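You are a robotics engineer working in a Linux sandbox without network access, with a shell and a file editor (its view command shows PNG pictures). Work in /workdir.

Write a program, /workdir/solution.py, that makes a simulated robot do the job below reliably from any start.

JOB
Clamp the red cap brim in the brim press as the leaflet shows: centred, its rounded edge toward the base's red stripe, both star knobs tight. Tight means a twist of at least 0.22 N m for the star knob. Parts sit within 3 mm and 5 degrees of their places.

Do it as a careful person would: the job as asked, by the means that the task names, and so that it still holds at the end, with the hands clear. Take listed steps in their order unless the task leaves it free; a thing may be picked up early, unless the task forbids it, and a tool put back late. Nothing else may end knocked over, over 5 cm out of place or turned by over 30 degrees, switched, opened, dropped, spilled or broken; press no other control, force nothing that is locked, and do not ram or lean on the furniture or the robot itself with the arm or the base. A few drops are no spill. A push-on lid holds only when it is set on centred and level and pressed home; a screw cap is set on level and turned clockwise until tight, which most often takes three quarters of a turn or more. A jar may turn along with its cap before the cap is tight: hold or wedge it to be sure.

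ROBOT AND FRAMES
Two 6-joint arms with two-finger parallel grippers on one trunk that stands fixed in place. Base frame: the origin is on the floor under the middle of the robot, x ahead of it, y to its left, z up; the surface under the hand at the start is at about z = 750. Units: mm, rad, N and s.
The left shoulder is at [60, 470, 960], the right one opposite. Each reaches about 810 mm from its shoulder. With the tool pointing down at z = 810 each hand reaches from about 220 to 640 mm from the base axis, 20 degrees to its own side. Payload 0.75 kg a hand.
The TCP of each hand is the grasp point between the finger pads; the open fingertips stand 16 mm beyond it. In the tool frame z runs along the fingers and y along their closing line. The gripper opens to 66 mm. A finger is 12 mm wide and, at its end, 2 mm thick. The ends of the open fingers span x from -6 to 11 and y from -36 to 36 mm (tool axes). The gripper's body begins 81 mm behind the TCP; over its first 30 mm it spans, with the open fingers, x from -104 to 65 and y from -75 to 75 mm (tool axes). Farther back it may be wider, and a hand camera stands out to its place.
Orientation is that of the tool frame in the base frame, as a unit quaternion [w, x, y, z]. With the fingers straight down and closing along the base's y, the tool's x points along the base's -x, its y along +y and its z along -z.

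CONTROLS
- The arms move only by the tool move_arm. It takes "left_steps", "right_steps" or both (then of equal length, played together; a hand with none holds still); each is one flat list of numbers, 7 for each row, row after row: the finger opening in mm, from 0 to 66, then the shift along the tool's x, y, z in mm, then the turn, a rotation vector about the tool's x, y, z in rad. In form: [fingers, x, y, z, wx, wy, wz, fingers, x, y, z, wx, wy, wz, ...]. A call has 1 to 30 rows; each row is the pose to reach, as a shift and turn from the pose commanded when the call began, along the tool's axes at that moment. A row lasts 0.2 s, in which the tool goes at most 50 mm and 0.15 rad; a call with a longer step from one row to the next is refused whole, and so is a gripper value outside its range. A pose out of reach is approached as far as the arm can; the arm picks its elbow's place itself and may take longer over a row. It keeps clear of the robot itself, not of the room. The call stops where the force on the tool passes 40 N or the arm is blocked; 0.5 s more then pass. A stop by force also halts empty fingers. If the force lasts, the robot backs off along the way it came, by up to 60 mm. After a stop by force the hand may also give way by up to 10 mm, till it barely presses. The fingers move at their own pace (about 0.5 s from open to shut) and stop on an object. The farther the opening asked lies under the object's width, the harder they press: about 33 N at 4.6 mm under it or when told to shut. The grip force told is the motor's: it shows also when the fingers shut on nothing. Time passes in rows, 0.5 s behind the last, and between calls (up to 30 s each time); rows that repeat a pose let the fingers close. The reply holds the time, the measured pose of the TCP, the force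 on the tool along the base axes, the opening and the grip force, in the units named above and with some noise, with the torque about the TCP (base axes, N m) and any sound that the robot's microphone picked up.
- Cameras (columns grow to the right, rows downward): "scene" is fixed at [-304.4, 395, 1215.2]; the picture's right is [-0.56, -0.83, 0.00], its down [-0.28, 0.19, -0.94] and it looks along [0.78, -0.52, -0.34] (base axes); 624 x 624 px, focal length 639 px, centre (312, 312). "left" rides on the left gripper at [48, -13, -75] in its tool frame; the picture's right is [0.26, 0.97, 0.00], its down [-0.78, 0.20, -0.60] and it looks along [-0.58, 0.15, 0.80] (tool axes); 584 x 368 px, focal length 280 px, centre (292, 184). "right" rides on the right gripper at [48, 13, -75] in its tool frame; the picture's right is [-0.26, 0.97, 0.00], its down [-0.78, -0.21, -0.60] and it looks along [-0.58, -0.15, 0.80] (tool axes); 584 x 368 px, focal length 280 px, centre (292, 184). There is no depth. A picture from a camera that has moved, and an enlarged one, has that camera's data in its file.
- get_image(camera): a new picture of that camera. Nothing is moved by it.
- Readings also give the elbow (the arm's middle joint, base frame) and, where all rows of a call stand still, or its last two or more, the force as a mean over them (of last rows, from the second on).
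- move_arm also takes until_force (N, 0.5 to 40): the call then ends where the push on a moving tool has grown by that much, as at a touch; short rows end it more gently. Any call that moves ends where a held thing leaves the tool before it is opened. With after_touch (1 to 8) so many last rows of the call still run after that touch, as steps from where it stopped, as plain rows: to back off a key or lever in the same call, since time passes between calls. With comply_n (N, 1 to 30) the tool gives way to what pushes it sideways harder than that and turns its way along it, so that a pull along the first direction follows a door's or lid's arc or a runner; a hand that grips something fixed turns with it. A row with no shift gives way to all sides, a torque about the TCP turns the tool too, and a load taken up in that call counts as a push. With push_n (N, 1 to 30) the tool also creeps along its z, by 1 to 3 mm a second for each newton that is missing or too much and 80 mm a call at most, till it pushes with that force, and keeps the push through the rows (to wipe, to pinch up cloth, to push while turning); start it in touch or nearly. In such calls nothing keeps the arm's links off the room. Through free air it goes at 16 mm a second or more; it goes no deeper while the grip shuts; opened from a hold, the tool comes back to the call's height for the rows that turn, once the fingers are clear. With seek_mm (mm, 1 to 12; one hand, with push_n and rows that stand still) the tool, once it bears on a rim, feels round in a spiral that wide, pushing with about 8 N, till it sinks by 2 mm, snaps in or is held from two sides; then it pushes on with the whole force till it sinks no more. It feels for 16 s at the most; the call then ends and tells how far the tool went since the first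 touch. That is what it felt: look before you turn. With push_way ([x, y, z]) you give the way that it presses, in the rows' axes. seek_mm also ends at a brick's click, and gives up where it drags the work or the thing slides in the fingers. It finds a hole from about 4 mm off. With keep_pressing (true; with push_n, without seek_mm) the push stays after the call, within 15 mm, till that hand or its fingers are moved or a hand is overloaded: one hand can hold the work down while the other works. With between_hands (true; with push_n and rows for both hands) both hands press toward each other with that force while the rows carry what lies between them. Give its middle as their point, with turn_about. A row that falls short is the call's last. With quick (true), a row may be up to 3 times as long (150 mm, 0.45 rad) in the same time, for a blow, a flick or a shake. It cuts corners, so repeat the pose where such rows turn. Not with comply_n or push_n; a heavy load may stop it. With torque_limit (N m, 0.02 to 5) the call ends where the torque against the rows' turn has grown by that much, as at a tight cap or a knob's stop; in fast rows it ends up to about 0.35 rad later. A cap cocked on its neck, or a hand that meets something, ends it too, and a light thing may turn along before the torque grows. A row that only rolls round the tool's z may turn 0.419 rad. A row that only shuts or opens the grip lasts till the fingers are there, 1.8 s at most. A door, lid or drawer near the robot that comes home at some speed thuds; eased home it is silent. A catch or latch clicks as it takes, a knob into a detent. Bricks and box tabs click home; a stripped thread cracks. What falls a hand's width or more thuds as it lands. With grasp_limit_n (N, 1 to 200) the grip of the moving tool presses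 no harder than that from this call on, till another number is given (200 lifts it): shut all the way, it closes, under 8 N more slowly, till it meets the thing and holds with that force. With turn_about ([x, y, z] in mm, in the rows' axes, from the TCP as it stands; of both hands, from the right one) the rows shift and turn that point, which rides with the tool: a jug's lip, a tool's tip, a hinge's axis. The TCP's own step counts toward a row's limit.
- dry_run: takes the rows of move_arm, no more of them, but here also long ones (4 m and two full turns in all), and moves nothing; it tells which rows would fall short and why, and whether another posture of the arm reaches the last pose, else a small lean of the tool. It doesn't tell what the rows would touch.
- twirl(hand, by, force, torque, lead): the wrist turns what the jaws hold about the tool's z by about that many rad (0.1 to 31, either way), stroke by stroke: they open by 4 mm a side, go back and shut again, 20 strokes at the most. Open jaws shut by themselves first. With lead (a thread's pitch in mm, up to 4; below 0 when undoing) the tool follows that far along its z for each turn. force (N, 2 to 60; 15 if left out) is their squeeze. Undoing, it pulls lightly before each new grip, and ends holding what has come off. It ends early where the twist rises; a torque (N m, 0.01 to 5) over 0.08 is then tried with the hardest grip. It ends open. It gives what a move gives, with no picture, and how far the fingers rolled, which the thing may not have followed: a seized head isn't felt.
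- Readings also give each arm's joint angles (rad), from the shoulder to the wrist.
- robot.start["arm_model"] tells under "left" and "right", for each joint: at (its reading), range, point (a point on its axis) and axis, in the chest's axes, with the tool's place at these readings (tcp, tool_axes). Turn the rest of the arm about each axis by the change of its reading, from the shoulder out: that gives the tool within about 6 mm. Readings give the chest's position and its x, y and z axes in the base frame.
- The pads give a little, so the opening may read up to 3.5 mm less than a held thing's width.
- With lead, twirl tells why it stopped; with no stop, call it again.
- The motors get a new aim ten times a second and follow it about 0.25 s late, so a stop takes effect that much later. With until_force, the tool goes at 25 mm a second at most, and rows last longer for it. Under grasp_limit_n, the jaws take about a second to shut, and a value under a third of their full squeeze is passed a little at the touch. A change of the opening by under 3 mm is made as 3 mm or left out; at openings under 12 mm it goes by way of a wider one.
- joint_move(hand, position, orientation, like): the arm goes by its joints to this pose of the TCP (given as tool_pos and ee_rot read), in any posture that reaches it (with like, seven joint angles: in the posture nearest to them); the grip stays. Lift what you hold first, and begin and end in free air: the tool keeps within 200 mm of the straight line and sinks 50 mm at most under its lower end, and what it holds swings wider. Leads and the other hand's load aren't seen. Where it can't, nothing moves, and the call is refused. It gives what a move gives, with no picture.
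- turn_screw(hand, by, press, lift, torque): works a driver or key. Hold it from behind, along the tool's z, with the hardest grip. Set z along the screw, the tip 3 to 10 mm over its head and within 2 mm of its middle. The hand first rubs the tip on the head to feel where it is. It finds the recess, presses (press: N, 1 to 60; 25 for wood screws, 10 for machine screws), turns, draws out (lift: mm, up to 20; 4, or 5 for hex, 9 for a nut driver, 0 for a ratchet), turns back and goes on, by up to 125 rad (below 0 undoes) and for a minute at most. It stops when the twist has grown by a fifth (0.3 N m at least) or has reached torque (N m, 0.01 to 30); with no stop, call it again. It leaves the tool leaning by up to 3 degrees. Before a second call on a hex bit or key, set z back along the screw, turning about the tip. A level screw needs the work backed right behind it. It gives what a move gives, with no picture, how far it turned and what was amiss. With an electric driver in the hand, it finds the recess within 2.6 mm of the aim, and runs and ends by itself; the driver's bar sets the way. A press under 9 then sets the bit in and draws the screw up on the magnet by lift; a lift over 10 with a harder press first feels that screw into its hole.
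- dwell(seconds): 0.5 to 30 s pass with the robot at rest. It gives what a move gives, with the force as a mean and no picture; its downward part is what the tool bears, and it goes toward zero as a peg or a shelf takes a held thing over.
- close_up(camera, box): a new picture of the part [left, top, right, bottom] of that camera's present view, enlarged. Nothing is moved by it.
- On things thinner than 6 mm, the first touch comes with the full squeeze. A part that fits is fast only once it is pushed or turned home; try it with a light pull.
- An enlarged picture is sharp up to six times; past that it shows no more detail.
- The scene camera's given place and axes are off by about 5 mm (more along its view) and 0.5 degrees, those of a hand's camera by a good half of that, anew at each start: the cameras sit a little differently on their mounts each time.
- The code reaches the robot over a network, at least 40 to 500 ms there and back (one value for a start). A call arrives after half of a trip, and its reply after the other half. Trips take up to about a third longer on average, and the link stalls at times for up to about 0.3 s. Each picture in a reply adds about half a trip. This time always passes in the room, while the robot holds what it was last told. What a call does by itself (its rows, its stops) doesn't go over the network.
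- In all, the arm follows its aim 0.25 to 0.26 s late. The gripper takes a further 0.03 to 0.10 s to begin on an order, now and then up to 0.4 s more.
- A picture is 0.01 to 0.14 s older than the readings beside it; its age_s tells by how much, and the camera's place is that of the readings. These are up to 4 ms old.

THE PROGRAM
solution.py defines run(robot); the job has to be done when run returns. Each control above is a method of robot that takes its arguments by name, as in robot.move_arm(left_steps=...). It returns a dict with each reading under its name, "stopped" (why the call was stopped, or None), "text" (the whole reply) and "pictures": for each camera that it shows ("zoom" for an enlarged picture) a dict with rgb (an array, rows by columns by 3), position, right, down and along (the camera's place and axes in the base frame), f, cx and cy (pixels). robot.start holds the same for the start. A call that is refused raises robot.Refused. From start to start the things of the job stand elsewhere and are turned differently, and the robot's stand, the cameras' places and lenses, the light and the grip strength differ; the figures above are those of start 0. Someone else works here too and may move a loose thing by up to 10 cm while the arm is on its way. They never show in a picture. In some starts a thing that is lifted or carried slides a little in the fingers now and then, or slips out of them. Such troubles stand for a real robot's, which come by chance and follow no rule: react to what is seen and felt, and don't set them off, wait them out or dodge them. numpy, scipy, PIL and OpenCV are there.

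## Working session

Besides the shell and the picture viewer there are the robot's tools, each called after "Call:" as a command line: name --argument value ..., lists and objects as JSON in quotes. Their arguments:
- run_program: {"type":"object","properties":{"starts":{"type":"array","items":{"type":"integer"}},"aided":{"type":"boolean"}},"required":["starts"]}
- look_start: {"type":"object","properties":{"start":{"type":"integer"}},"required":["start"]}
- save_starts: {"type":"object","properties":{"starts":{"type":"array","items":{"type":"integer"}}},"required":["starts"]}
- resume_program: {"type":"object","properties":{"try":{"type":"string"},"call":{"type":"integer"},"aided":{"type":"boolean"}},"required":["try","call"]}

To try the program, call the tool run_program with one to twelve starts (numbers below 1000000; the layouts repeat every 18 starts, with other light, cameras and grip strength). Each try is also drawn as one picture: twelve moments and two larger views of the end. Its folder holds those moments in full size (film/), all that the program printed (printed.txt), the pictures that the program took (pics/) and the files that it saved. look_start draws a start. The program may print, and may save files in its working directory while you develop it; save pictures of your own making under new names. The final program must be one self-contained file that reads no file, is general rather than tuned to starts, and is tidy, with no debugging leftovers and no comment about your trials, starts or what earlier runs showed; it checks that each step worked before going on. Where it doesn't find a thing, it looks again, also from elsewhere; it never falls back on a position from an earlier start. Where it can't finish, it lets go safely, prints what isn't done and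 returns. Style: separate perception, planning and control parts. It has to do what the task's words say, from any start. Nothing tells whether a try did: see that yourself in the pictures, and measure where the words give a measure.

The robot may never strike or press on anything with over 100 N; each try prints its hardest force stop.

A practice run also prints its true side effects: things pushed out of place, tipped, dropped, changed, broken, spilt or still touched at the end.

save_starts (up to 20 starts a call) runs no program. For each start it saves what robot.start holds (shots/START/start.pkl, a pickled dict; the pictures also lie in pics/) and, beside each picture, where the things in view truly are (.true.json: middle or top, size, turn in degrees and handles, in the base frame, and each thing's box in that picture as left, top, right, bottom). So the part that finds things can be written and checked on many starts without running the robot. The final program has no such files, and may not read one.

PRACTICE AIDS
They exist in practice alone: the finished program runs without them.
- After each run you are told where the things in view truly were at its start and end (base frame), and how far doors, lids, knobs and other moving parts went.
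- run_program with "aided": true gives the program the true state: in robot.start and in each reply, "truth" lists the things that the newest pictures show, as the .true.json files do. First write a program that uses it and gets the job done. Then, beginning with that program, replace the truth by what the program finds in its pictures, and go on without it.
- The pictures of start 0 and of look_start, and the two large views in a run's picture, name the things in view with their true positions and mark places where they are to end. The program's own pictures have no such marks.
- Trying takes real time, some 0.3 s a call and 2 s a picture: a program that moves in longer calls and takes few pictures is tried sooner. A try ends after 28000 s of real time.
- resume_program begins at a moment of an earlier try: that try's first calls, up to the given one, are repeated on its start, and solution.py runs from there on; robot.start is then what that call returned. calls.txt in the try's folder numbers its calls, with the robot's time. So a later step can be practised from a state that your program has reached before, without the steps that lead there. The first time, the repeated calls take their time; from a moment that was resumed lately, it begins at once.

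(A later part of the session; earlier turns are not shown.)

```bash
cd /workdir; cat src/35_world.py src/40_eyes.py
```

```text
# ======================================================================================
# Perception: one estimate of where the things, the hands and the cameras truly are
# ======================================================================================

@dataclass(eq=False)
class Thing:
    """A thing, with its pose in its parent: the room (None), a hand or another thing."""
    kind: Kind
    parent: object
    local: np.ndarray
    slot: slice = None
    prior: tuple = None


def spread_of(kind, T, across, up, tilt, yaw):
    """The covariance of twist for these deviations, in the parent's axes about the middle."""
    about = adjoint(inv(T) @ shift(*carry(T, kind.mesh.middle)[0]))
    return about @ np.diag(np.square([across, across, up, tilt, tilt, yaw])) @ about.T


class World:
    """An iterated Kalman filter over the things' poses and the errors of arms and cameras.

    An arm's errors are the pose of its stand, joint offsets, flex under its own weight,
    the camera's mount, and a slack that is renewed as the arm moves.
    """

    ARM_ERRORS = {"stand": [4, 4, 4, 0.012, 0.012, 0.001], "joints": [0.035] * 6,
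                  "flex": [1e-6, 0.015, 0.015, 0.006, 0.006, 1e-6], "slack": [0.001] * 6,
                  "mount": [2.5, 2.5, 2.5, 0.006, 0.006, 0.006]}
    SCENE_ERROR = [5, 5, 9, 0.009, 0.009, 0.009]
    SIGHTING_ERROR = np.diag(np.square([0.1] * 3 + [0.0005] * 3))

    def __init__(self, start):
        self.arms = {hand: Kinematics(start, hand) for hand in HANDS}
        errors = {(hand, name): size for hand in HANDS for name, size in self.ARM_ERRORS.items()}
        errors["scene", "mount"] = self.SCENE_ERROR
        self.slots = {key: slice(6 * i, 6 * i + 6) for i, key in enumerate(errors)}
        self.sizes = np.concatenate(list(errors.values()))
        self.cov = np.diag(self.sizes ** 2)
        self.errors = np.zeros(len(self.cov))
        self.mounts = {name: camera_pose(picture) for name, picture in start["pictures"].items()}
        for hand in HANDS:
            self.mounts[hand] = inv(self.arms[hand].start_tool) @ self.mounts[hand]
        self.last_joints = {hand: self.arms[hand].read(start) for hand in HANDS}
        self.things = []

    # ---- poses

    def error(self, *key):
        return self.errors[self.slots[key]]

    def stand(self, hand):
        at = shift(*self.arms[hand].shoulder)
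        return at @ nudge(self.error(hand, "stand")) @ inv(at)

    def bend(self, hand, q):
        """How far the true joint angles lie from those read."""
        return (self.error(hand, "joints") + self.error(hand, "slack")
                + self.error(hand, "flex") * self.arms[hand].loads(q))

    def tool(self, hand, q):
        """The true tool poses for these joint readings."""
        return self.stand(hand) @ self.arms[hand].tool(q + self.bend(hand, q))

    def joints_for(self, hand, T):
        """The joint readings for these true tool poses; NaN beyond the reach."""
        q = self.arms[hand].solve(inv(self.stand(hand)) @ T)
        return q - self.bend(hand, q - self.error(hand, "joints"))

    def mount(self, camera):
        return self.mounts[camera] @ nudge(self.error(camera, "mount"))

    def pose(self, what, joints=None):
        """The pose in the room of a thing or a hand."""
        if what is None:
            return np.eye(4)
        if isinstance(what, Thing):
            return self.pose(what.parent, joints) @ what.local
        return self.tool(what, (joints or self.last_joints)[what])

    def camera(self, view):
        return self.pose(view.camera if view.camera in HANDS else None, view.joints) @ self.mount(view.camera)

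    def motion(self, what, joints):
        """How each entry of the state moves a thing or a hand, as twists in the room."""
        if isinstance(what, Thing):
            out = self.motion(what.parent, joints)
            if what.slot:
                out[:, what.slot] = adjoint(self.pose(what, joints))
            return out
        out = np.zeros((6, len(self.cov)))
        if what in HANDS:
            arm, q = self.arms[what], joints[what]
            screws = adjoint(self.stand(what)) @ arm.screws(q + self.bend(what, q))
            out[:, self.slots[what, "stand"]] = adjoint(shift(*arm.shoulder))
            out[:, self.slots[what, "joints"]] = out[:, self.slots[what, "slack"]] = screws
            out[:, self.slots[what, "flex"]] = screws * arm.loads(q)
        return out

    def relative(self, view, thing):
        """A thing's pose in a camera, and how the state moves it there (in the thing's axes)."""
        T, camera = self.pose(thing, view.joints), self.camera(view)
        motion = self.motion(thing, view.joints) - self.motion(view.camera, view.joints)
        motion[:, self.slots[view.camera, "mount"]] -= adjoint(camera)
        return inv(camera) @ T, adjoint(inv(T)) @ motion

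    # ---- changes

    def add(self, kind, local, spread, parent=None):
        thing = Thing(kind, parent, local, slice(len(self.cov), len(self.cov) + 6))
        self.cov = np.pad(self.cov, (0, 6))
        self.things.append(thing)
        self.put(thing, parent, local, spread)
        return thing

    def put(self, thing, parent, local, spread):
        """Forget what was known of a thing's pose and take this instead."""
        thing.parent, thing.local, thing.prior = parent, local, (local, spread)
        self.cov[thing.slot] = self.cov[:, thing.slot] = 0
        self.cov[thing.slot, thing.slot] = spread

    def redefine(self, thing, twin):
        """Take other axes for a thing that looks the same in them."""
        thing.local = thing.local @ twin
        self.cov[thing.slot] = adjoint(inv(twin)) @ self.cov[thing.slot]
        self.cov[:, thing.slot] = self.cov[:, thing.slot] @ adjoint(inv(twin)).T

    def loosen(self, thing, spread):
        self.cov[thing.slot, thing.slot] += spread

    def follow(self, joints):
        """Take new joint readings; the farther an arm went, the less of its slack remains."""
        for hand in HANDS:
            kept = np.exp(-norm(joints[hand] - self.last_joints[hand]) / 0.4)
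            slot = self.slots[hand, "slack"]
            self.errors[slot] *= kept
            self.cov[slot] *= kept
            self.cov[:, slot] *= kept
            self.cov[slot, slot] += (1 - kept ** 2) * np.diag(np.square(self.ARM_ERRORS["slack"]))
        self.last_joints = dict(joints)

    def correct(self, step):
        self.errors += step[:len(self.errors)]
        for thing in self.things:
            thing.local = thing.local @ nudge(step[thing.slot])

    def absorb(self, view, thing, found):
        """Update the state with a fit whose pose is in the camera's axes."""
        total = np.zeros(len(self.cov))
        for _ in range(3):
            T, slope = self.relative(view, thing)
            lever = self.cov @ slope.T
            gain = np.linalg.inv(np.eye(6) + found.information @ (slope @ lever + self.SIGHTING_ERROR))
            step = lever @ gain @ (found.pull - found.information @ (offset(found.pose, T) - slope @ total))
            self.correct(step - total)
            total = step
        self.cov -= lever @ gain @ found.information @ lever.T
        self.cov = (self.cov + self.cov.T) / 2

    def slack_in(self, slope):
        """The covariance of a sighting's twist that no lasting error of the arms explains."""
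        columns = [slope[:, self.slots[hand, "slack"]] * self.ARM_ERRORS["slack"] for hand in HANDS]
        return sum(part @ part.T for part in columns) + self.SIGHTING_ERROR

    def adjust(self, sightings, tolerances):
        """Solve afresh from the priors and many (view, thing, fit); odd ones lose their weight."""
        count = len(self.errors)
        for tolerance in tolerances:
            information, pull = np.zeros_like(self.cov), np.zeros(len(self.cov))
            information[:count, :count], pull[:count] = np.diag(self.sizes ** -2), -self.errors / self.sizes ** 2
            for thing in self.things:
                stiffness = information[thing.slot, thing.slot] = np.linalg.inv(thing.prior[1])
                pull[thing.slot] = -stiffness @ offset(thing.prior[0], thing.local)
            for view, thing, found in sightings:
                T, slope = self.relative(view, thing)
                gain = np.linalg.inv(np.eye(6) + found.information @ self.slack_in(slope) * tolerance ** 2)
                for hand in HANDS:
                    slope[:, self.slots[hand, "slack"]] = 0
                miss = offset(found.pose, T)
                gain *= found.match ** 2 / (1 + miss @ gain @ found.information @ miss / 12)
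                information += slope.T @ gain @ found.information @ slope
                pull += slope.T @ gain @ (found.pull - found.information @ miss)
            self.cov = np.linalg.inv(information)
            self.correct(self.cov @ pull)


def camera_pose(picture):
    axes = [picture["right"], picture["down"], picture["along"]]
    return pose(square_up(np.transpose(axes)), picture["position"])


# ======================================================================================
# Perception: looking, tracking and finding
# ======================================================================================

WORK_AREA = ((130, -520), (770, 560))
TABLE_GRID = Grid((0, -700), (1000, 760), 2)


class Eyes:
    """Takes pictures and keeps the world's estimate in step with them."""

    def __init__(self, link, world):
        self.link, self.world = link, world
        self.tables, self.fingers = {}, []
        self.known = np.zeros(TABLE_GRID.shape, bool)

    def look(self, camera):
        return self.view_of(camera, self.link.call("get_image", camera=camera)["pictures"][camera], self.link.reply)

    def view_of(self, camera, picture, reply):
        arms = self.world.arms
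        joints = {hand: arms[hand].read(reply) for hand in HANDS}
        if camera in HANDS:
            exact = arms[camera].solve(camera_pose(picture) @ inv(self.world.mounts[camera]))
            if np.abs(exact - joints[camera]).max() < 0.02:
                joints[camera] = exact
        view = View(camera, picture, joints, {hand: reply[hand + "_opening"] for hand in HANDS})
        self.prepare(view)
        return view

    def prepare(self, view):
        """Mask the camera's own fingers and set its white balance."""
        view.table = self.tables.get(view.camera, view.table)
        if view.camera in HANDS:
            back = inv(self.world.mount(view.camera))
            view.mask([(hull, back @ shift(y=side * view.openings[view.camera] / 2))
                       for side, hull in FINGER_HULLS.items()])

    def sight(self, view, without=None):
        """What may hide a thing in this view: the other things and the other grippers."""
        world = self.world
        camera = world.camera(view)
        solids = [(thing.kind.mesh, world.pose(thing, view.joints))
                  for thing in world.things if thing is not without]
        for hand in sorted(set(HANDS) - {view.camera}):
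            tool = world.pose(hand, view.joints)
            solids += [(GRIPPER_BODY, tool)] + [(hull, tool @ shift(y=side * view.openings[hand] / 2))
                                                for side, hull in FINGER_HULLS.items()]
        return Sight(view, camera, [(mesh, inv(camera) @ T) for mesh, T in solids])

    # ---- things whose place is about known

    def measure(self, view, thing, doubt=0.0):
        """Fit a thing where it is expected; doubt widens the search by so many times the slack."""
        world = self.world
        T, slope = world.relative(view, thing)
        if not view.may_show(thing.kind.mesh, T):
            return Fit(T)
        solids = self.sight(view, thing).solids if thing.slot else []
        spread = 1.5 * slope @ world.cov @ slope.T + doubt ** 2 * world.slack_in(slope) + world.SIGHTING_ERROR
        return fit(thing.kind, [Sight(view, np.eye(4), solids)], T, spread)

    def remeasure(self, view, thing, moved, found):
        """A fit that allows for `moved` having been pushed a little, if it is clearly the better one."""
        before = self.world.cov.copy()
        self.world.loosen(moved, spread_of(moved.kind, moved.local, 5, 0.2, 0.001, min(4 / moved.kind.mesh.radius, 0.3)))
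        wider = self.measure(view, thing)
        if wider.points >= 20 and wider.match > max(found.match + 0.15, 0.7):
            return wider
        self.world.cov = before
        return found

    def digest(self, view, focus=None, without=None):
        """Update all that a picture shows, the large things first. Tells of each thing in view whether it fits."""
        seen = {}
        for thing in sorted(self.world.things, key=lambda thing: (thing.kind is not BASE, -thing.kind.mesh.radius)):
            if thing is without or (found := self.measure(view, thing)).points < 20:
                continue
            press = thing if thing.kind is BASE else thing.parent
            if found.match < 0.6 and isinstance(press, Thing) and thing.kind.mesh.radius > 50:
                found = self.remeasure(view, thing, press, found)
            if found.match < 0.8 and thing is focus:
                found = self.remeasure(view, thing, thing, found)
            if found.good:
                self.world.absorb(view, thing, found)
            seen[thing] = found.good
        return seen

    def observe(self, camera, focus=None):
        return self.digest(self.look(camera), focus)

    def finger_sightings(self, view):
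        """The fingertips tell how the camera sits on its hand."""
        view.mask(())
        fingers = [Thing(kind, view.camera, shift(y=side * view.openings[view.camera] / 2))
                   for side, kind in FINGERS.items()]
        return [(view, finger, self.measure(view, finger)) for finger in fingers]

    # ---- things whose place is not known

    def floors_under(self, points):
        """The heights of the table, the boards and the base's plate under these points."""
        heights = np.full(len(points), TABLE)
        for thing in self.world.things:
            if thing.kind in (BRIM_BOARD, CLAMP_BOARD, BASE):
                local = carry(inv(self.world.pose(thing)), points)
                over = (np.abs(local) < thing.kind.mesh.vertices.max(0))[:, :2].all(1)
                heights[over] = TABLE + (PLATE_TOP if thing.kind is BASE else BOARD_TOP)
        return np.unique(heights)

    def best_sights(self, sights, kind, T, count):
        """The sights that show most of a thing at pose T."""
        def shown(sight):
            points = carry(inv(sight.camera) @ T, kind.surface[0][::10])
            free = sight.view.is_free(sight.view.project(points)) & (points[:, 2] > 20)
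            free[free] = ~hidden(points[free], sight.solids)
            return free.mean() ** 2 * sight.view.f / norm(points.mean(0))

        merits = np.array([shown(sight) for sight in sights])
        return [sights[i] for i in np.argsort(-merits)[:count] if merits[i] > 0.1 * merits.max()]

    def hunches(self, kind, sights, area, count):
        """Resting poses where the colours suggest a thing of this kind, or where a holder would offer it."""
        grid = Grid(*area, 4 if kind.mesh.radius < 50 else 6)
        cells = np.dstack([grid.point(*np.indices(grid.shape)), np.full(grid.shape, TABLE)])
        allowed = np.ones(grid.shape, bool)
        for leaflet in (thing for thing in self.world.things if thing.kind is LEAFLET):
            local = carry(inv(self.world.pose(leaflet)), cells)
            allowed &= (np.abs(local[..., 0]) > 215) | (local[..., 1] < -100)
        proposals = ColourVolume(sights, grid).proposals(kind, 4 + count * (len(kind.rests) + 2), allowed)
        for merit, roll, yaw, x, y in proposals:
            if merit > 0.4 * proposals[min(count, len(proposals)) - 1][0]:
                for floor in self.floors_under(carry(kind.resting(roll, yaw, x, y, TABLE), kind.surface[0])):
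                    for lift in kind.lifts if floor == TABLE + BOARD_TOP else (0,):
                        yield kind.resting(roll, yaw, x, y, floor + lift)
        for board in (thing for thing in self.world.things if thing.kind is CLAMP_BOARD and kind is WASHER):
            for (*_, x, y), way in itertools.product(board.kind.holders, (1, -1)):
                yield self.world.pose(board) @ shift(way * x, way * y, BOARD_TOP + kind.lifts[-1])

    def candidates(self, kind, views, area, count, without=None, guesses=()):
        """Scored poses of a kind in an area, best first and clear of one another and of known things."""
        sights = [self.sight(view, without) for view in views]
        scored = []
        for T in (*guesses, *self.hunches(kind, sights, area, count)):
            chosen = self.best_sights(sights, kind, T, 4)
            tilt = 0.13 if kind.leans else 0.03
            found = fit(kind, chosen, T, spread_of(kind, T, 4, 3, tilt, 0.08 + 2 / kind.mesh.radius))
            if found.points >= 20:
                scored.append((found.match * (0.3 + 0.7 * colour_match(kind, chosen, found.pose)), found.pose))
        taken = [self.world.pose(thing) for thing in self.world.things if thing.kind is kind and thing is not without]
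        out = []
        for score, T in sorted(scored, key=lambda entry: -entry[0]):
            if all(norm(kind.middle_at(T) - kind.middle_at(other)) > 19 for other in taken):
                out.append((score, T))
                taken.append(T)
        return out

    # ---- the first look round

    def balance(self, views):
        """Each camera's white balance, from the colour of the table top."""
        x, y = np.mgrid[250:600:6, -350:400:6].reshape(2, -1)
        points = np.c_[x, y, np.full(len(x), TABLE)]
        for camera in sorted({view.camera for view in views}):
            samples = []
            for view in (view for view in views if view.camera == camera):
                pixels = view.project(carry(inv(self.world.camera(view)), points))
                samples.append(hues(view.rgb).reshape(-1, 3)[view.index(pixels[view.is_free(pixels)])])
            self.tables[camera] = table_hues(np.vstack(samples))

    def find_boards(self, views):
        """The two largest patches of wood; the brim's board is the one with red over it."""
        sights = [self.sight(view) for view in views]
        volume = ColourVolume(sights, Grid(*WORK_AREA, 8))
        places = [np.array(place[3:]) for place in volume.proposals(BRIM_BOARD, 20)]
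        places = places[:1] + [place for place in places if norm(place - places[0]) > 220][:1]
        if len(places) < 2:
            return False
        red = ndimage.uniform_filter(volume.layer(("brim",), 6), 25)
        places.sort(key=lambda place: -red[volume.grid.index(place)])
        for kind, place in zip((BRIM_BOARD, CLAMP_BOARD), places):
            guesses = kind.resting(0, np.arange(8) * HALF / 8, *place, TABLE)
            chosen = self.best_sights(sights, kind, guesses[0], 3)
            merits = [sum(fit(kind, [sight], T, spread_of(kind, T, 20, 8, 0.03, 0.1)).match for sight in chosen)
                      for T in guesses]
            T = guesses[np.argmax(merits)]
            self.world.add(kind, T, spread_of(kind, T, 15, 0.2, 0.001, 0.12))
        return True

    def find_leaflet(self, views):
        """The large white sheet that faces the robot, with bare table before and beside it."""
        sights = [self.sight(view) for view in views]
        volume = ColourVolume(sights, Grid((400, -450), (1000, 500), 10))
        patches = (("white", [(x, z / 2 - 95, z) for x in range(-200, 201, 25) for z in (21, 70)]),
                   ("table", [(x, -115, 0) for x in range(-200, 201, 25)]),
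                   ("table", [(x, y, 0) for x in (-235, 235) for y in (-80, -50)]))
        turns = shift(z=TABLE) @ turn_z(np.linspace(-0.6, 0.6, 19) - QUARTER)
        scores = np.array([np.prod([volume.mean((colour,), carry(turn, np.array(spots))) for colour, spots in patches], 0)
                           for turn in turns])
        turn, i, j = np.unravel_index(scores.argmax(), scores.shape)
        T = shift(*volume.grid.point(i, j)) @ turns[turn]
        for size in (20, 8):
            T = fit(LEAFLET, sights, T, spread_of(LEAFLET, T, size, 0.2, 0.001, size / 200)).pose
        self.world.add(LEAFLET, T, spread_of(LEAFLET, T, 5, 0.2, 0.001, 0.03))

    def find(self, kind, views, count):
        for score, T in self.candidates(kind, views, WORK_AREA, count)[:count]:
            if score > kind.least_score:
                self.world.add(kind, *found_at(kind, T))

    def calibrate(self, views, doubt):
        """Fit all known things in all views, then solve for everything together."""
        sightings = self.fingers + [(view, thing, self.measure(view, thing, doubt))
                                    for view in views for thing in self.world.things]
        self.world.adjust([entry for entry in sightings if entry[2].good], np.geomspace(doubt, 1, 5))
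        return sightings

    def find_landmarks(self, views):
        """Set up the cameras and find the boards. Gives whether both were found."""
        self.fingers = []
        for hand in HANDS:
            self.fingers += max((self.finger_sightings(view) for view in views if view.camera == hand),
                                key=lambda sightings: sum(found.match for *_, found in sightings))
        self.world.adjust(self.fingers, (1, 1))
        for _ in range(2):
            for view in views:
                self.prepare(view)
            self.balance(views)
        return self.find_boards(views)

    def find_all(self, views):
        """Calibrate on the large things, then find the small ones."""
        for doubt in (8, 5):
            self.calibrate(views, doubt)
        for kinds in ((BASE, BRIM), (LOWER, UPPER)):
            for kind in kinds:
                self.find(kind, views, 1)
            self.calibrate(views, 3)
        self.find_leaflet(views)
        for kind in (KNOB, SLEEVE, WASHER):
            self.find(kind, views, 2)
        self.calibrate(views, 2)
        self.turn_boards()
        self.chart(views)

    def turn_boards(self):
        """A board looks the same after half a turn; what it offers shows where its holders are."""
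        for board_kind, kind in ((BRIM_BOARD, BRIM), (CLAMP_BOARD, WASHER)):
            for board in (thing for thing in self.world.things if thing.kind is board_kind):
                holders = np.array(board_kind.holders)[:, 3:]
                places = np.array([(inv(board.local) @ thing.local)[:2, 3]
                                   for thing in self.world.things if thing.kind is kind]).reshape(-1, 1, 2)
                if norm(places + holders).min(initial=99) < norm(places - holders).min(initial=99):
                    self.world.redefine(board, turn_z(HALF))

    def chart(self, views):
        """Mark as known the cells that show bare table, and those under and close to known things."""
        seen, bare = np.zeros((2,) + TABLE_GRID.shape)
        for view in views:
            sight = self.sight(view)
            free = view.free * view.uncovered(sight.solids)
            tint = (hues(view.rgb) - view.table) / (1.1, 0.06, 0.06)
            seen += TABLE_GRID.sample(sight, free.astype(np.float32), TABLE)
            bare += TABLE_GRID.sample(sight, (free * (norm(tint) < 1)).astype(np.float32), TABLE)
        covered = np.zeros(TABLE_GRID.shape, np.uint8)
        for thing in self.world.things:
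            covered[TABLE_GRID.index(carry(self.world.pose(thing), thing.kind.cloud))] = 1
        known = cv2.dilate(covered, disc(7)) | ((bare > 0.5 * seen) & (seen > 0.5))
        self.known |= cv2.morphologyEx(known, cv2.MORPH_CLOSE, disc(8)) > 0


def found_at(kind, T):
    """The pose and covariance with which a thing that was just found enters the estimate."""
    if kind is BASE:
        T = kind.resting(0, heading(T[:3, 0]), *T[:2, 3], TABLE)
        return T, spread_of(kind, T, 4, 0.2, 0.001, 0.03)
    return T, spread_of(kind, T, 3, 3, 0.08 if kind.leans else 0.03, 0.05 + 1 / kind.mesh.radius)
```

```bash
cd /workdir; cat src/50_planning.py src/60_control.py
```

```text
# ======================================================================================
# Planning: what is in the way, and how the arms get past it
# ======================================================================================

def finger_points(*openings):
    """Points along the fingers' long edges and faces."""
    levels = np.array(FINGER_TIP + FINGER_ROOT)[::-1]
    z = np.array([16, 12, 7, 1, -6, -15, -25, -36, -50, -66])
    back, front, inner, outer = (np.interp(z, levels[:, 0], column) for column in levels.T[1:])
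    edges = [(back, inner), (front, inner), (back, outer), (front, outer), ((back + front) / 2, outer)]
    return np.vstack([np.c_[x, side * (y + opening / 2), z][:10 if i == 0 else 2]
                      for i, opening in enumerate(openings) for x, y in edges for side in (1, -1)])


# Centres of 12 mm balls that fill out the near side of the gripper's body and its cameras.
BODY_POINTS = np.array([(x, y, -93) for x in np.linspace(-92, 53, 8) for y in np.linspace(-63, 63, 7)]
                       + [(x, y, z) for x, z in ((-120, -125), (-120, -150), (55, -125)) for y in (-25, 0, 25)])


class Terrain:
    """The heights of all that stands on the table. Where it was not seen to be bare, it counts as cluttered."""

    CLUTTER = 90.0
    MARGINS = ((0, 12), (2, 16), (4, 22), (8, 30), (16, 36), (28, 44))   # of fingers and of BODY_POINTS

    def __init__(self, world, known, without=None):
        self.heights = np.full(TABLE_GRID.shape, TABLE, np.float32)
        for thing in world.things:
            if thing is not without and thing.parent not in HANDS:
                points = carry(world.pose(thing), thing.kind.cloud)
                np.maximum.at(self.heights, TABLE_GRID.index(points), points[:, 2].astype(np.float32))
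        self.heights = cv2.morphologyEx(self.heights, cv2.MORPH_CLOSE, np.ones((3, 3), np.uint8))
        cluttered, columns = ~known, known.shape[1]
        near_edge = int(np.median(known[:, columns // 3:-columns // 3].argmax(0)))
        cluttered[:near_edge + 8] = False
        self.heights[cluttered] = np.maximum(self.heights[cluttered], TABLE + self.CLUTTER)
        self.known, self.maps = known, {}

    def grown(self, margin):
        if margin not in self.maps:
            self.maps[margin] = cv2.dilate(self.heights, disc(margin / TABLE_GRID.cell)) + margin - 1.5
        return self.maps[margin]

    def room(self, tools, near_points):
        """How many of the margins the gripper keeps at each pose; `near_points` ride with the tool."""
        tools, kept = tools.astype(np.float32), True
        for points, margins in zip((near_points, BODY_POINTS), zip(*self.MARGINS)):
            points = carry(tools, points.astype(np.float32))
            cells = np.ravel_multi_index(TABLE_GRID.index(points), TABLE_GRID.shape)
            kept = kept & np.array([(points[..., 2] > self.grown(m).ravel()[cells]).all(-1) for m in margins])
        return kept.sum(0)

    @cached_property
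    def free_radius(self):
        """How far each cell lies from the nearest step in height."""
        steps = cv2.morphologyEx(self.heights, cv2.MORPH_GRADIENT, np.ones((3, 3), np.uint8)) > 1.5
        flat = self.known & ~steps & (self.heights < TABLE + BOARD_TOP + 2)
        return ndimage.distance_transform_edt(flat) * TABLE_GRID.cell


class Reach:
    """What one arm can reach, and by which way."""

    def __init__(self, world, hand):
        self.world, self.hand, self.model = world, hand, world.arms[hand]

    @property
    def shoulder(self):
        return carry(self.world.stand(self.hand), self.model.shoulder[None])[0]

    def strain(self, tools):
        """What each tool pose costs the arm: little in mid range, infinite beyond it."""
        q = self.world.joints_for(self.hand, tools)
        bends = q[..., [2, 4]]
        fine = ((q > self.model.low + 0.12) & (q < self.model.high - 0.12)).all(-1) & (bends > 0.28).all(-1)
        return np.where(fine, 16 * (np.maximum(0.62 - bends, 0) ** 2).sum(-1) + 0.08 * q[..., 5] ** 2, np.inf)

    def raised(self, tool, heights):
        """The pose raised by each height, and drawn in where the arm is too short for that."""
        tools = shift(z=heights) @ tool
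        wrist = carry(tools, np.array([[0, 0, -self.model.lengths[2]]]))[..., 0, :] - self.shoulder
        longest = max(0.975 * self.model.lengths[:2].sum(), norm(wrist[0]))
        excess = np.maximum(norm(wrist[:, :2]) - np.sqrt(longest ** 2 - wrist[:, 2] ** 2), 0)
        return shift(*(-excess[:, None] * unit(wrist[:, :2])).T) @ tools

    def backed(self, tool, distance, terrain):
        """The pose drawn back along the fingers, or raised where there is no room or reach for that."""
        back = tool @ shift(z=-distance)
        if np.isfinite(self.strain(back)) and terrain.room(back[None], finger_points(WIDE_OPEN))[0] >= 3:
            return back
        return self.raised(tool, np.array([0, distance]))[1]

    def line(self, start, end):
        """Joint readings that take the tool straight from one pose to another."""
        twist = offset(start, end)
        shares = np.linspace(0, 1, 2 + int(norm(twist[:3]) / 12))[1:, None]
        return self.checked(self.world.joints_for(self.hand, start @ nudge(shares * twist)))

    def checked(self, path):
        if not ((path > self.model.low + 0.03) & (path < self.model.high - 0.03)).all():
            raise Trouble(f"the way leads out of the {self.hand} arm's reach")
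        return path

    def route(self, goal, terrain, near_points):
        """Joint readings up, across and down to a tool pose, as low as leaves good room."""
        ends, options = (self.world.pose(self.hand), goal), []
        for level in min(end[2, 3] for end in ends) + np.array([0, 25, 50, 75, 100, 130, 160, 200, 250]):
            lifts = [self.raised(end, np.linspace(0, max(level - end[2, 3], 0), 5)) for end in ends]
            up, down = self.world.joints_for(self.hand, np.array(lifts))
            path = np.vstack([up, down[::-1]])
            if ((path > self.model.low + 0.03) & (path < self.model.high - 0.03)).all():
                across = self.world.tool(self.hand, np.linspace(up[-1], down[-1], 60))
                options.append((terrain.room(across, near_points).min(), -level, path[1:]))
        room, _, path = max(options, key=lambda option: option[:2], default=(0, 0, None))
        if room < 3:
            raise Trouble(f"the {self.hand} arm finds no clear way")
        return path

    def viewpoints(self, view, points, need, count, terrain=None):
        """Tool poses whose pictures, masked like `view`, cover the points according to need."""
        x, y, z, yaw, lean = (a.ravel() for a in np.meshgrid(
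            np.arange(240, 530, 70), self.shoulder[1] - np.sign(self.shoulder[1]) * np.arange(0, 560, 60),
            [TABLE + 260] + [TABLE + 170] * (terrain is not None), np.arange(12) * WHOLE / 12, [-0.5, -0.25, 0, 0.3]))
        tools = shift(x, y, z) @ tool_down(yaw, lean)
        tools = tools[self.strain(tools) < 0.7]
        if terrain:
            tools = tools[terrain.room(tools, finger_points(WIDE_OPEN)) == len(terrain.MARGINS)]
        seen = carry(inv(tools @ self.world.mount(self.hand)), points)
        shown = view.is_free(view.project(seen)) * np.minimum(1, ((250 if terrain else 400) / norm(seen)) ** 3)
        chosen = []
        for _ in range(count):
            best = np.argmax(shown @ need)
            chosen.append(tools[best])
            need = need * (1 - 0.5 * shown[best])
            shown[norm(tools[:, :3, 3] - tools[best, :3, 3]) < 80] *= 0.7
            shown[best] = 0
        return chosen


# ======================================================================================
# Planning: grasps, and places to change them
# ======================================================================================

@dataclass(eq=False)
class Seat:
    """A place for a thing: its pose in `parent`, and heights above that pose."""
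    kind: Kind
    local: np.ndarray
    entry: float = 0.0      # where it may first touch on the way down
    drop: float = 1.0       # where it is let go
    parent: Thing = None
    thing: Thing = None     # what sits there
    done: bool = False


class Errand:
    """The cheapest way to get a thing to its seat, putting it down for a new grasp where need be."""

    ROOM_COSTS = np.array([np.inf, 5, 2, 0.7, 0, 0, 0])
    RISE = 25.0

    def __init__(self, world, reaches, terrain, thing, seat):
        self.world, self.reaches, self.terrain, self.thing, self.seat = world, reaches, terrain, thing, seat
        self.kind, self.grip = thing.kind, thing.kind.grip
        self.fingers = finger_points(self.grip.opening, self.grip.width + 6)

    def costs(self, poses, holds, rise, most_slant=0.16):
        """For each hand, pose, twin and hold, the cost of having the tool there and `rise` above."""
        local = (self.kind.twins[:, None] @ holds).reshape(-1, 4, 4)
        down, slant = -poses[:, 2, :3] @ local[:, :3, 2].T, np.abs(poses[:, 2, :3] @ local[:, :3, 1].T)
        i, j = np.nonzero((down > 0.55) & (slant < np.maximum(slant.min(1, keepdims=True) + 0.05, most_slant)))
        tools = poses[i] @ local[j]
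        cost = np.array([np.maximum(reach.strain(tools), reach.strain(shift(z=rise) @ tools))
                         for reach in self.reaches.values()]) + 3 * np.arccos(np.minimum(down[i, j], 1)) ** 2
        for part in np.array_split(np.flatnonzero(np.isfinite(cost).any(0)), len(tools) // 4000 + 1):
            cost[:, part] += self.ROOM_COSTS[self.terrain.room(tools[part], self.fingers)]
        out = np.full((len(HANDS),) + down.shape, np.inf)
        out[:, i, j] = cost + 6 * slant[i, j]
        return out.reshape(len(HANDS), len(poses), -1, len(holds))

    def seat_costs(self, seat, holds):
        """As `costs`, at a seat. A knob goes on its stud only when held along the tool's axis."""
        T = shift(z=seat.drop + 1) @ self.world.pose(seat.parent) @ seat.local
        cost = self.costs(T[None], holds, max(seat.entry - seat.drop, 0) + self.RISE)[:, 0]
        if self.kind is KNOB and seat.parent:
            star = carry(inv(holds), np.array([[0, 0, self.grip.station]]))[:, 0]
            cost[..., (holds[:, 2, 2] > -np.cos(0.1)) | (np.abs(star[:, 0]) > 2.5)] = np.inf
        return cost

    @cached_property
    def stopovers(self):
        """Resting poses on free, flat places."""
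        grid, free = TABLE_GRID, self.terrain.free_radius.copy()
        cells = grid.point(*np.indices(grid.shape))
        free[np.min([norm(cells - reach.shoulder[:2]) for reach in self.reaches.values()], 0) > 600] = 0
        poses = []
        while len(poses) < 400 and free.max() > 32:
            best = np.unravel_index(np.argmax(np.minimum(free, 60) - np.abs(cells[..., 1] - self.midway) / 10
                                              - 100 * (free <= 32)), grid.shape)
            free[norm(cells - cells[best]) < 45] = 0
            for roll, period in self.kind.rests[:3 if self.kind is KNOB else 1]:
                yaws = np.arange(0, period - 0.01, WHOLE / 12) if roll or self.grip.spins < 3 else np.zeros(1)
                poses += list(self.kind.resting(roll, yaws, *cells[best], self.terrain.heights[best]))
        poses = np.reshape(poses, (-1, 4, 4))
        return poses[self.terrain.free_radius[grid.index(carry(poses, self.kind.surface[0]))].min(1) > 10]

    @property
    def midway(self):
        return self.world.pose(self.seat.parent)[1, 3]

    @cached_property
    def tables(self):
        """The cost of each hand and hold at each stopover, and the cost of going on from each."""
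        holds, fees = self.grip.holds
        at = self.costs(shift(z=1) @ self.stopovers, holds, self.RISE).min(2)
        togo = self.seat_costs(self.seat, holds).min(1)
        for _ in range(2):
            onward = (at + (togo + fees)[:, None]).min((0, 2)) + self.grip.bother
            togo = np.minimum(togo, (at + onward[:, None]).min(1, initial=np.inf))
        return togo, onward

    def grasp(self, shunned=()):
        """The hand, and the tool's pose in the thing's axes, with which to take it up."""
        holds, fees = self.grip.holds
        T = self.world.pose(self.thing)
        level = turn_z(np.arctan2(-T[2, 0], T[2, 1]) * (self.grip.spins > 2 and abs(T[2, 2]) < 0.95))
        here = self.costs((T @ level)[None], holds, self.RISE, 0.5)[:, 0] + fees
        local = level @ self.kind.twins[:, None] @ holds
        for tool in shunned:
            here += 3 * (norm(offset(tool, T @ local.reshape(-1, 4, 4)) / np.repeat([25, 0.4], 3)) < 1
                         ).reshape(local.shape[:2])
        total = here + self.seat_costs(self.seat, holds).min(1)[:, None]
        if total.min() > here.min() + self.grip.bother + 1:
            total = here + self.tables[0][:, None]
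        if np.isinf(total.min()):
            raise Trouble(f"no hand can bring the {self.kind.name} to its place")
        hand, twin, hold = np.unravel_index(total.argmin(), total.shape)
        return HANDS[hand], local[twin, hold]

    def destination(self, aside=False):
        """The seat or a stopover, turned so that the thing can be set down there as it lies in the hand."""
        hand, holds = HANDS.index(self.thing.parent), inv(self.thing.local)[None]
        cost, seat = self.seat_costs(self.seat, holds)[hand, :, 0] + (np.inf if aside else 0), self.seat
        if cost.min() > self.grip.bother + 1 and len(self.stopovers):
            others = (self.costs(shift(z=1) @ self.stopovers, holds, self.RISE)[hand, :, :, 0]
                      + np.minimum(self.tables[1], 100)[:, None])
            if others.min() < cost.min():
                best = others.min(1).argmin()
                cost, seat = others[best], Seat(self.kind, self.stopovers[best])
        if np.isinf(cost.min()):
            raise Trouble(f"the {self.kind.name} cannot be set down as it is held")
        return replace(seat, local=seat.local @ self.kind.twins[cost.argmin()])


# ======================================================================================
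# Planning: a place for the base
# ======================================================================================

class BasePlanner:
    """The base is too heavy to lift, but slides when drawn by a stud. States are (x, y, yaw)."""

    UPRIGHT_REACH, DRAG_REACH = 560.0, 640.0   # from the shoulder, with the tool upright and leant
    GYRATION, STEP = 111.0, 12.0
    HEIGHT, OPENING, LEAD = 42.0, 36.0, 25.0   # of the grip on the stud; how far the command runs ahead
    RIM = np.array([(x, y, 0) for x in np.linspace(-135, 135, 9) for y in (-42, 0, 42) if y or abs(x) == 135])

    def __init__(self, world, reaches, terrain, seats):
        self.world, self.reaches, self.terrain, self.seats = world, reaches, terrain, seats
        self.shoulders = np.array([reach.shoulder[:2] for reach in reaches.values()])
        self.gap = ndimage.distance_transform_edt(terrain.known & (terrain.heights < TABLE + 2)) * TABLE_GRID.cell

    @staticmethod
    def lever(states, x):
        return np.asarray(x)[..., None] * np.stack([np.cos(states[:, 2]), np.sin(states[:, 2])], -1)

    @classmethod
    def drawn(cls, states, stud, step):
        """The states after a stud was drawn by a short step."""
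        lever = cls.lever(states, stud)
        turn = (lever[:, 0] * step[:, 1] - lever[:, 1] * step[:, 0]) / (STUD_X ** 2 + cls.GYRATION ** 2)
        states = states + np.c_[lever + step, turn]
        return states - np.c_[cls.lever(states, stud), 0 * turn]

    def clearance(self, states):
        return self.gap[TABLE_GRID.index(carry(shift(*states.T[:2]) @ turn_z(states[:, 2]), self.RIM))].min(1)

    def awkwardness(self, states):
        """How far the tools would have to lean at the seats, and how many things would change hands."""
        total = np.maximum(25 - self.clearance(states), 0) / 15
        backs = inv(shift(*states.T[:2]) @ turn_z(states[:, 2]))
        for thing in (thing for thing in self.world.things if thing.kind in (SLEEVE, KNOB) and not thing.parent):
            local = carry(backs, thing.kind.middle_at(thing.local)[None])[:, 0, :2]
            total += np.maximum(75 - norm(np.maximum(np.abs(local) - (130, 30), 0)), 0) / 15
        for seat in self.seats:
            ways = states[:, :2] + self.lever(states, seat.local[0, 3]) - self.shoulders[:, None]
            along = np.abs((ways * self.lever(states, 1)).sum(-1)) if seat.kind.grip.spins < 3 else norm(ways)
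            with np.errstate(invalid="ignore"):
                beyond = along - np.sqrt(self.UPRIGHT_REACH ** 2 - norm(ways) ** 2 + along ** 2 + 1e-6)
            beyond = np.nan_to_num(beyond, nan=500)
            cost = (np.maximum(beyond + 25, 0) / 25) ** 2 if seat.kind is KNOB else (np.maximum(beyond, 0) / 90) ** 2
            cost += np.maximum(beyond - (10 if seat.kind is KNOB else 110), 0)
            places = [self.world.pose(thing)[:2, 3] for thing in self.world.things if thing.kind is seat.kind]
            own = norm(self.shoulders - np.mean(places, 0)).argmin()
            total += np.minimum(cost[own], cost[1 - own] + seat.kind.grip.bother)
        return total

    def drags(self, start, fee):
        """First drags (stud's x, shift) of the best plans of up to three drags, each costing `fee`; None is to stay."""
        states, spent, firsts = start[None], np.zeros(1), np.zeros((1, 3))
        tightest = min(self.clearance(states)[0] - 2, 8)
        plans = [(self.awkwardness(states), firsts)]
        for depth in range(3):
            index, stud, way = (a.ravel() for a in np.meshgrid(
                np.arange(len(states)), (-STUD_X, STUD_X), np.arange(24) * WHOLE / 24))
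            states, spent, firsts, found = states[index], spent[index] + fee, firsts[index], []
            step = self.STEP * np.c_[np.cos(way), np.sin(way)]
            hands = np.ones((len(states), len(HANDS)), bool)
            for count in range(1, 22):
                hands &= norm((states[:, :2] + self.lever(states, stud))[:, None] - self.shoulders) < self.DRAG_REACH
                states = self.drawn(states, stud, step)
                gap = self.clearance(states)
                spent = spent + self.STEP / 200 + (np.maximum(22 - gap, 0) / 25) ** 2
                firsts = firsts if depth else np.c_[stud, count * step]
                fine = (gap >= tightest) & hands.any(1)
                states, spent, firsts, stud, step, hands = (a[fine] for a in (states, spent, firsts, stud, step, hands))
                found += [(states, spent, firsts)] * (count > 2)
            states, spent, firsts = (np.concatenate(parts) for parts in zip(*found))
            order = np.argsort(spent)
            order = order[np.unique(np.round(states[order] / (8, 8, 0.06)), axis=0, return_index=True)[1]]
            states, spent, firsts = states[order], spent[order], firsts[order]
            plans.append((spent + self.awkwardness(states), firsts))
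            order = np.unique(np.r_[np.argsort(plans[-1][0])[:100], np.arange(0, len(spent), len(spent) // 250 + 1)])
            states, spent, firsts = states[order], spent[order], firsts[order]
        totals, firsts = (np.concatenate(parts) for parts in zip(*plans))
        order = np.argsort(totals)
        order = order[np.sort(np.unique(firsts[order], axis=0, return_index=True)[1])]
        return [(first[0], first[1:]) if first[0] else None for first in firsts[order[:40]]]

    def hold(self, base, stud, step):
        """The hand, and the tool's pose in the base's axes, that pushes the stud with a pad; or None."""
        yaw, lean = (a.ravel() for a in np.meshgrid(np.arange(36) * WHOLE / 36, np.arange(-0.6, 0.61, 0.1)))
        local = shift(stud, 0, self.HEIGHT) @ tool_down(yaw, lean) @ shift(-2, 0, -4)
        tools = self.world.pose(base) @ local
        askew = np.arccos(np.minimum(np.abs(tools[:, :2, 1] @ unit(step)), 1))
        cost = np.where(askew < 0.8, 3 * askew ** 2 + 3 * lean ** 2, np.inf)
        for share in (0, 0.5, 1):
            cost += Errand.ROOM_COSTS[self.terrain.room(shift(*share * step) @ tools, finger_points(self.OPENING))]
        moves = (shift(), shift(z=75), shift(*(step + self.LEAD * unit(step))), shift(*step, 75))
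        cost = cost + [np.max([reach.strain(move @ tools) for move in moves], 0) for reach in self.reaches.values()]
        hand, best = np.unravel_index(cost.argmin(), cost.shape)
        return (HANDS[hand], local[best]) if np.isfinite(cost.min()) else None

    def next_drag(self, base, fee):
        """The hand, hold, stud and shift of the best drag that can be done; None if it had best stay."""
        for drag in self.drags(state_of(self.world.pose(base)), fee):
            if drag is None:
                break
            if hold := self.hold(base, *drag):
                return *hold, *drag
        return None


def state_of(T):
    return np.r_[T[:2, 3], heading(T[:3, 0])]


# ======================================================================================
# Control
# ======================================================================================

class Link:
    """The robot; passes each new reading on to the world's estimate."""

    def __init__(self, robot, world):
        self.robot, self.world, self.reply = robot, world, robot.start

    def call(self, name, **arguments):
        try:
            reply = getattr(self.robot, name)(**arguments)
        except self.robot.Refused as refusal:
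            raise Trouble(f"{name} was refused: {refusal}") from refusal
        if "left_opening" in reply:
            self.reply = reply
            self.world.follow({hand: arm.read(reply) for hand, arm in self.world.arms.items()})
        return reply


class Arm:
    """One arm. Its soft joints trail their commands, so each command leads by the expected lag.

    The lag has a part from the arm's weight and a part from friction, which opposes the motion.
    """

    SAG = np.array([0, 0.023, 0.011, 0.004, 0.005, 0])
    FRICTION = np.array([0.0047, 0.005, 0.004, 0.002, 0.002, 0.005])
    FRICTION_BY_LOAD = np.array([0, 0.009, 0.003, 0, 0, 0])
    SMALLEST_STEP = np.array([0.0003, 0.001, 0.002, 0.001, 0.0005, 0.001])
    GIVE = np.array([0, 5.5, 6, 20, 20, 0]) * 1e-6   # rad for each N mm of a load

    def __init__(self, link, hand):
        self.link, self.world, self.hand = link, link.world, hand
        self.model = self.world.arms[hand]
        self.aim, self.in_step = None, False   # the commanded joint angles; whether they are known exactly
        self.opening, self.squeeze = WIDE_OPEN, 200

    @property
    def q(self):
        return self.world.last_joints[self.hand]

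    @property
    def tool(self):
        return self.world.pose(self.hand)

    def reading(self, name):
        return self.link.reply[f"{self.hand}_{name}"]

    @property
    def held(self):
        return next((thing for thing in self.world.things if thing.parent == self.hand), None)

    @property
    def twist(self):
        """The torque against a clockwise turn of the tool, with the last joint's friction."""
        return -self.model.tool(self.q)[:3, 2] @ self.reading("wrist_torque")

    def lag(self, q, way):
        loads = self.model.loads(q)
        lag = way * (self.FRICTION + self.FRICTION_BY_LOAD * np.abs(loads)) - self.SAG * loads
        if self.held:
            screws = self.model.screws(np.atleast_2d(q)[-1])
            levers = screws[2] + np.cross(screws[3:].T, self.model.tool(np.atleast_2d(q)[-1])[:3, 3])[:, 2]
            lag = lag + self.GIVE * levers * self.held.kind.grip.weight
        return lag

    def jump(self, q):
        """Go by the robot's own joint move, after which the commanded pose is known exactly."""
        T = self.model.tool(q)
        self.link.call("joint_move", hand=self.hand, position=T[:3, 3].tolist(),
                       orientation=np.roll(Rotation.from_matrix(T[:3, :3]).as_quat(), 1).tolist(),
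                       like=self.model.as_read(q).tolist())
        self.aim, self.in_step = q, True

    def send(self, commands, **options):
        """Play commanded joint angles, one set a row."""
        for part in np.array_split(commands, -(-len(commands) // 30)):
            rows = offset(self.model.tool(self.aim), self.model.tool(part))
            steps = np.c_[np.full(len(rows), self.opening), rows].ravel().tolist()
            reply = self.link.call("move_arm", **{self.hand + "_steps": steps}, grasp_limit_n=self.squeeze, **options)
            self.aim = part[-1]
            if reply["stopped"]:
                self.aim, self.in_step = self.q, False
                raise Stopped(f"the {self.hand} arm was stopped: {reply['stopped']}")

    def paced(self, commands, speed):
        """Rows along a dense path of commands, easing in and out, at up to `speed` mm a row."""
        tools = self.model.tool(commands)
        steps = offset(tools[:-1], tools[1:])
        rows = np.maximum(norm(steps[:, :3]) / speed, norm(steps[:, 3:]) / min(0.006 * speed, 0.14))
        rows = np.r_[0, np.cumsum(rows + 1e-9)]
        count = np.arange(int(rows[-1]) + 3)
        ramp = np.cumsum(np.minimum(np.minimum(count, count[::-1]) + 0.5, 1.5))
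        return np.transpose([np.interp(ramp / ramp[-1] * rows[-1], rows, joint) for joint in commands.T])

    def follow(self, path, speed=40.0):
        """Move through these joint readings, straight in the joints between them."""
        corners = np.vstack([self.q, path])
        commands, way, lag = [self.aim[None]], np.zeros(6), self.aim - self.q
        for start, end in zip(corners, corners[1:]):
            way = np.where(np.abs(end - start) > self.SMALLEST_STEP, np.sign(end - start), way)
            dense = np.linspace(start, end, 2 + int(np.abs(end - start).max() / 0.02))
            commands.append(dense + np.where(way != 0, self.lag(dense, way), lag))
        self.send(self.paced(np.vstack(commands), speed))

    def relax(self):
        """Stop pulling or pressing on what the tool touches."""
        self.send(self.paced(np.linspace(self.aim, self.q + self.lag(self.q, 0), 9), 20))

    def float_through(self, path, **options):
        """Go through these joint readings, one a row, with a lead for the arm's weight alone."""
        self.send(path + self.lag(path, 0), **options)

    def open(self, opening):
        self.opening = opening
        self.send(self.aim[None])

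    def shut(self, force):
        self.opening, self.squeeze = 0.0, force
        self.send(np.tile(self.aim, (3, 1)))

    def roll(self, angle, step):
        """Turn the last joint alone, by about `step` a row."""
        angles = np.linspace(0, angle, 2 + int(abs(angle) / step))[1:]
        self.send(self.aim + np.outer(angles, np.eye(6)[5]))
```

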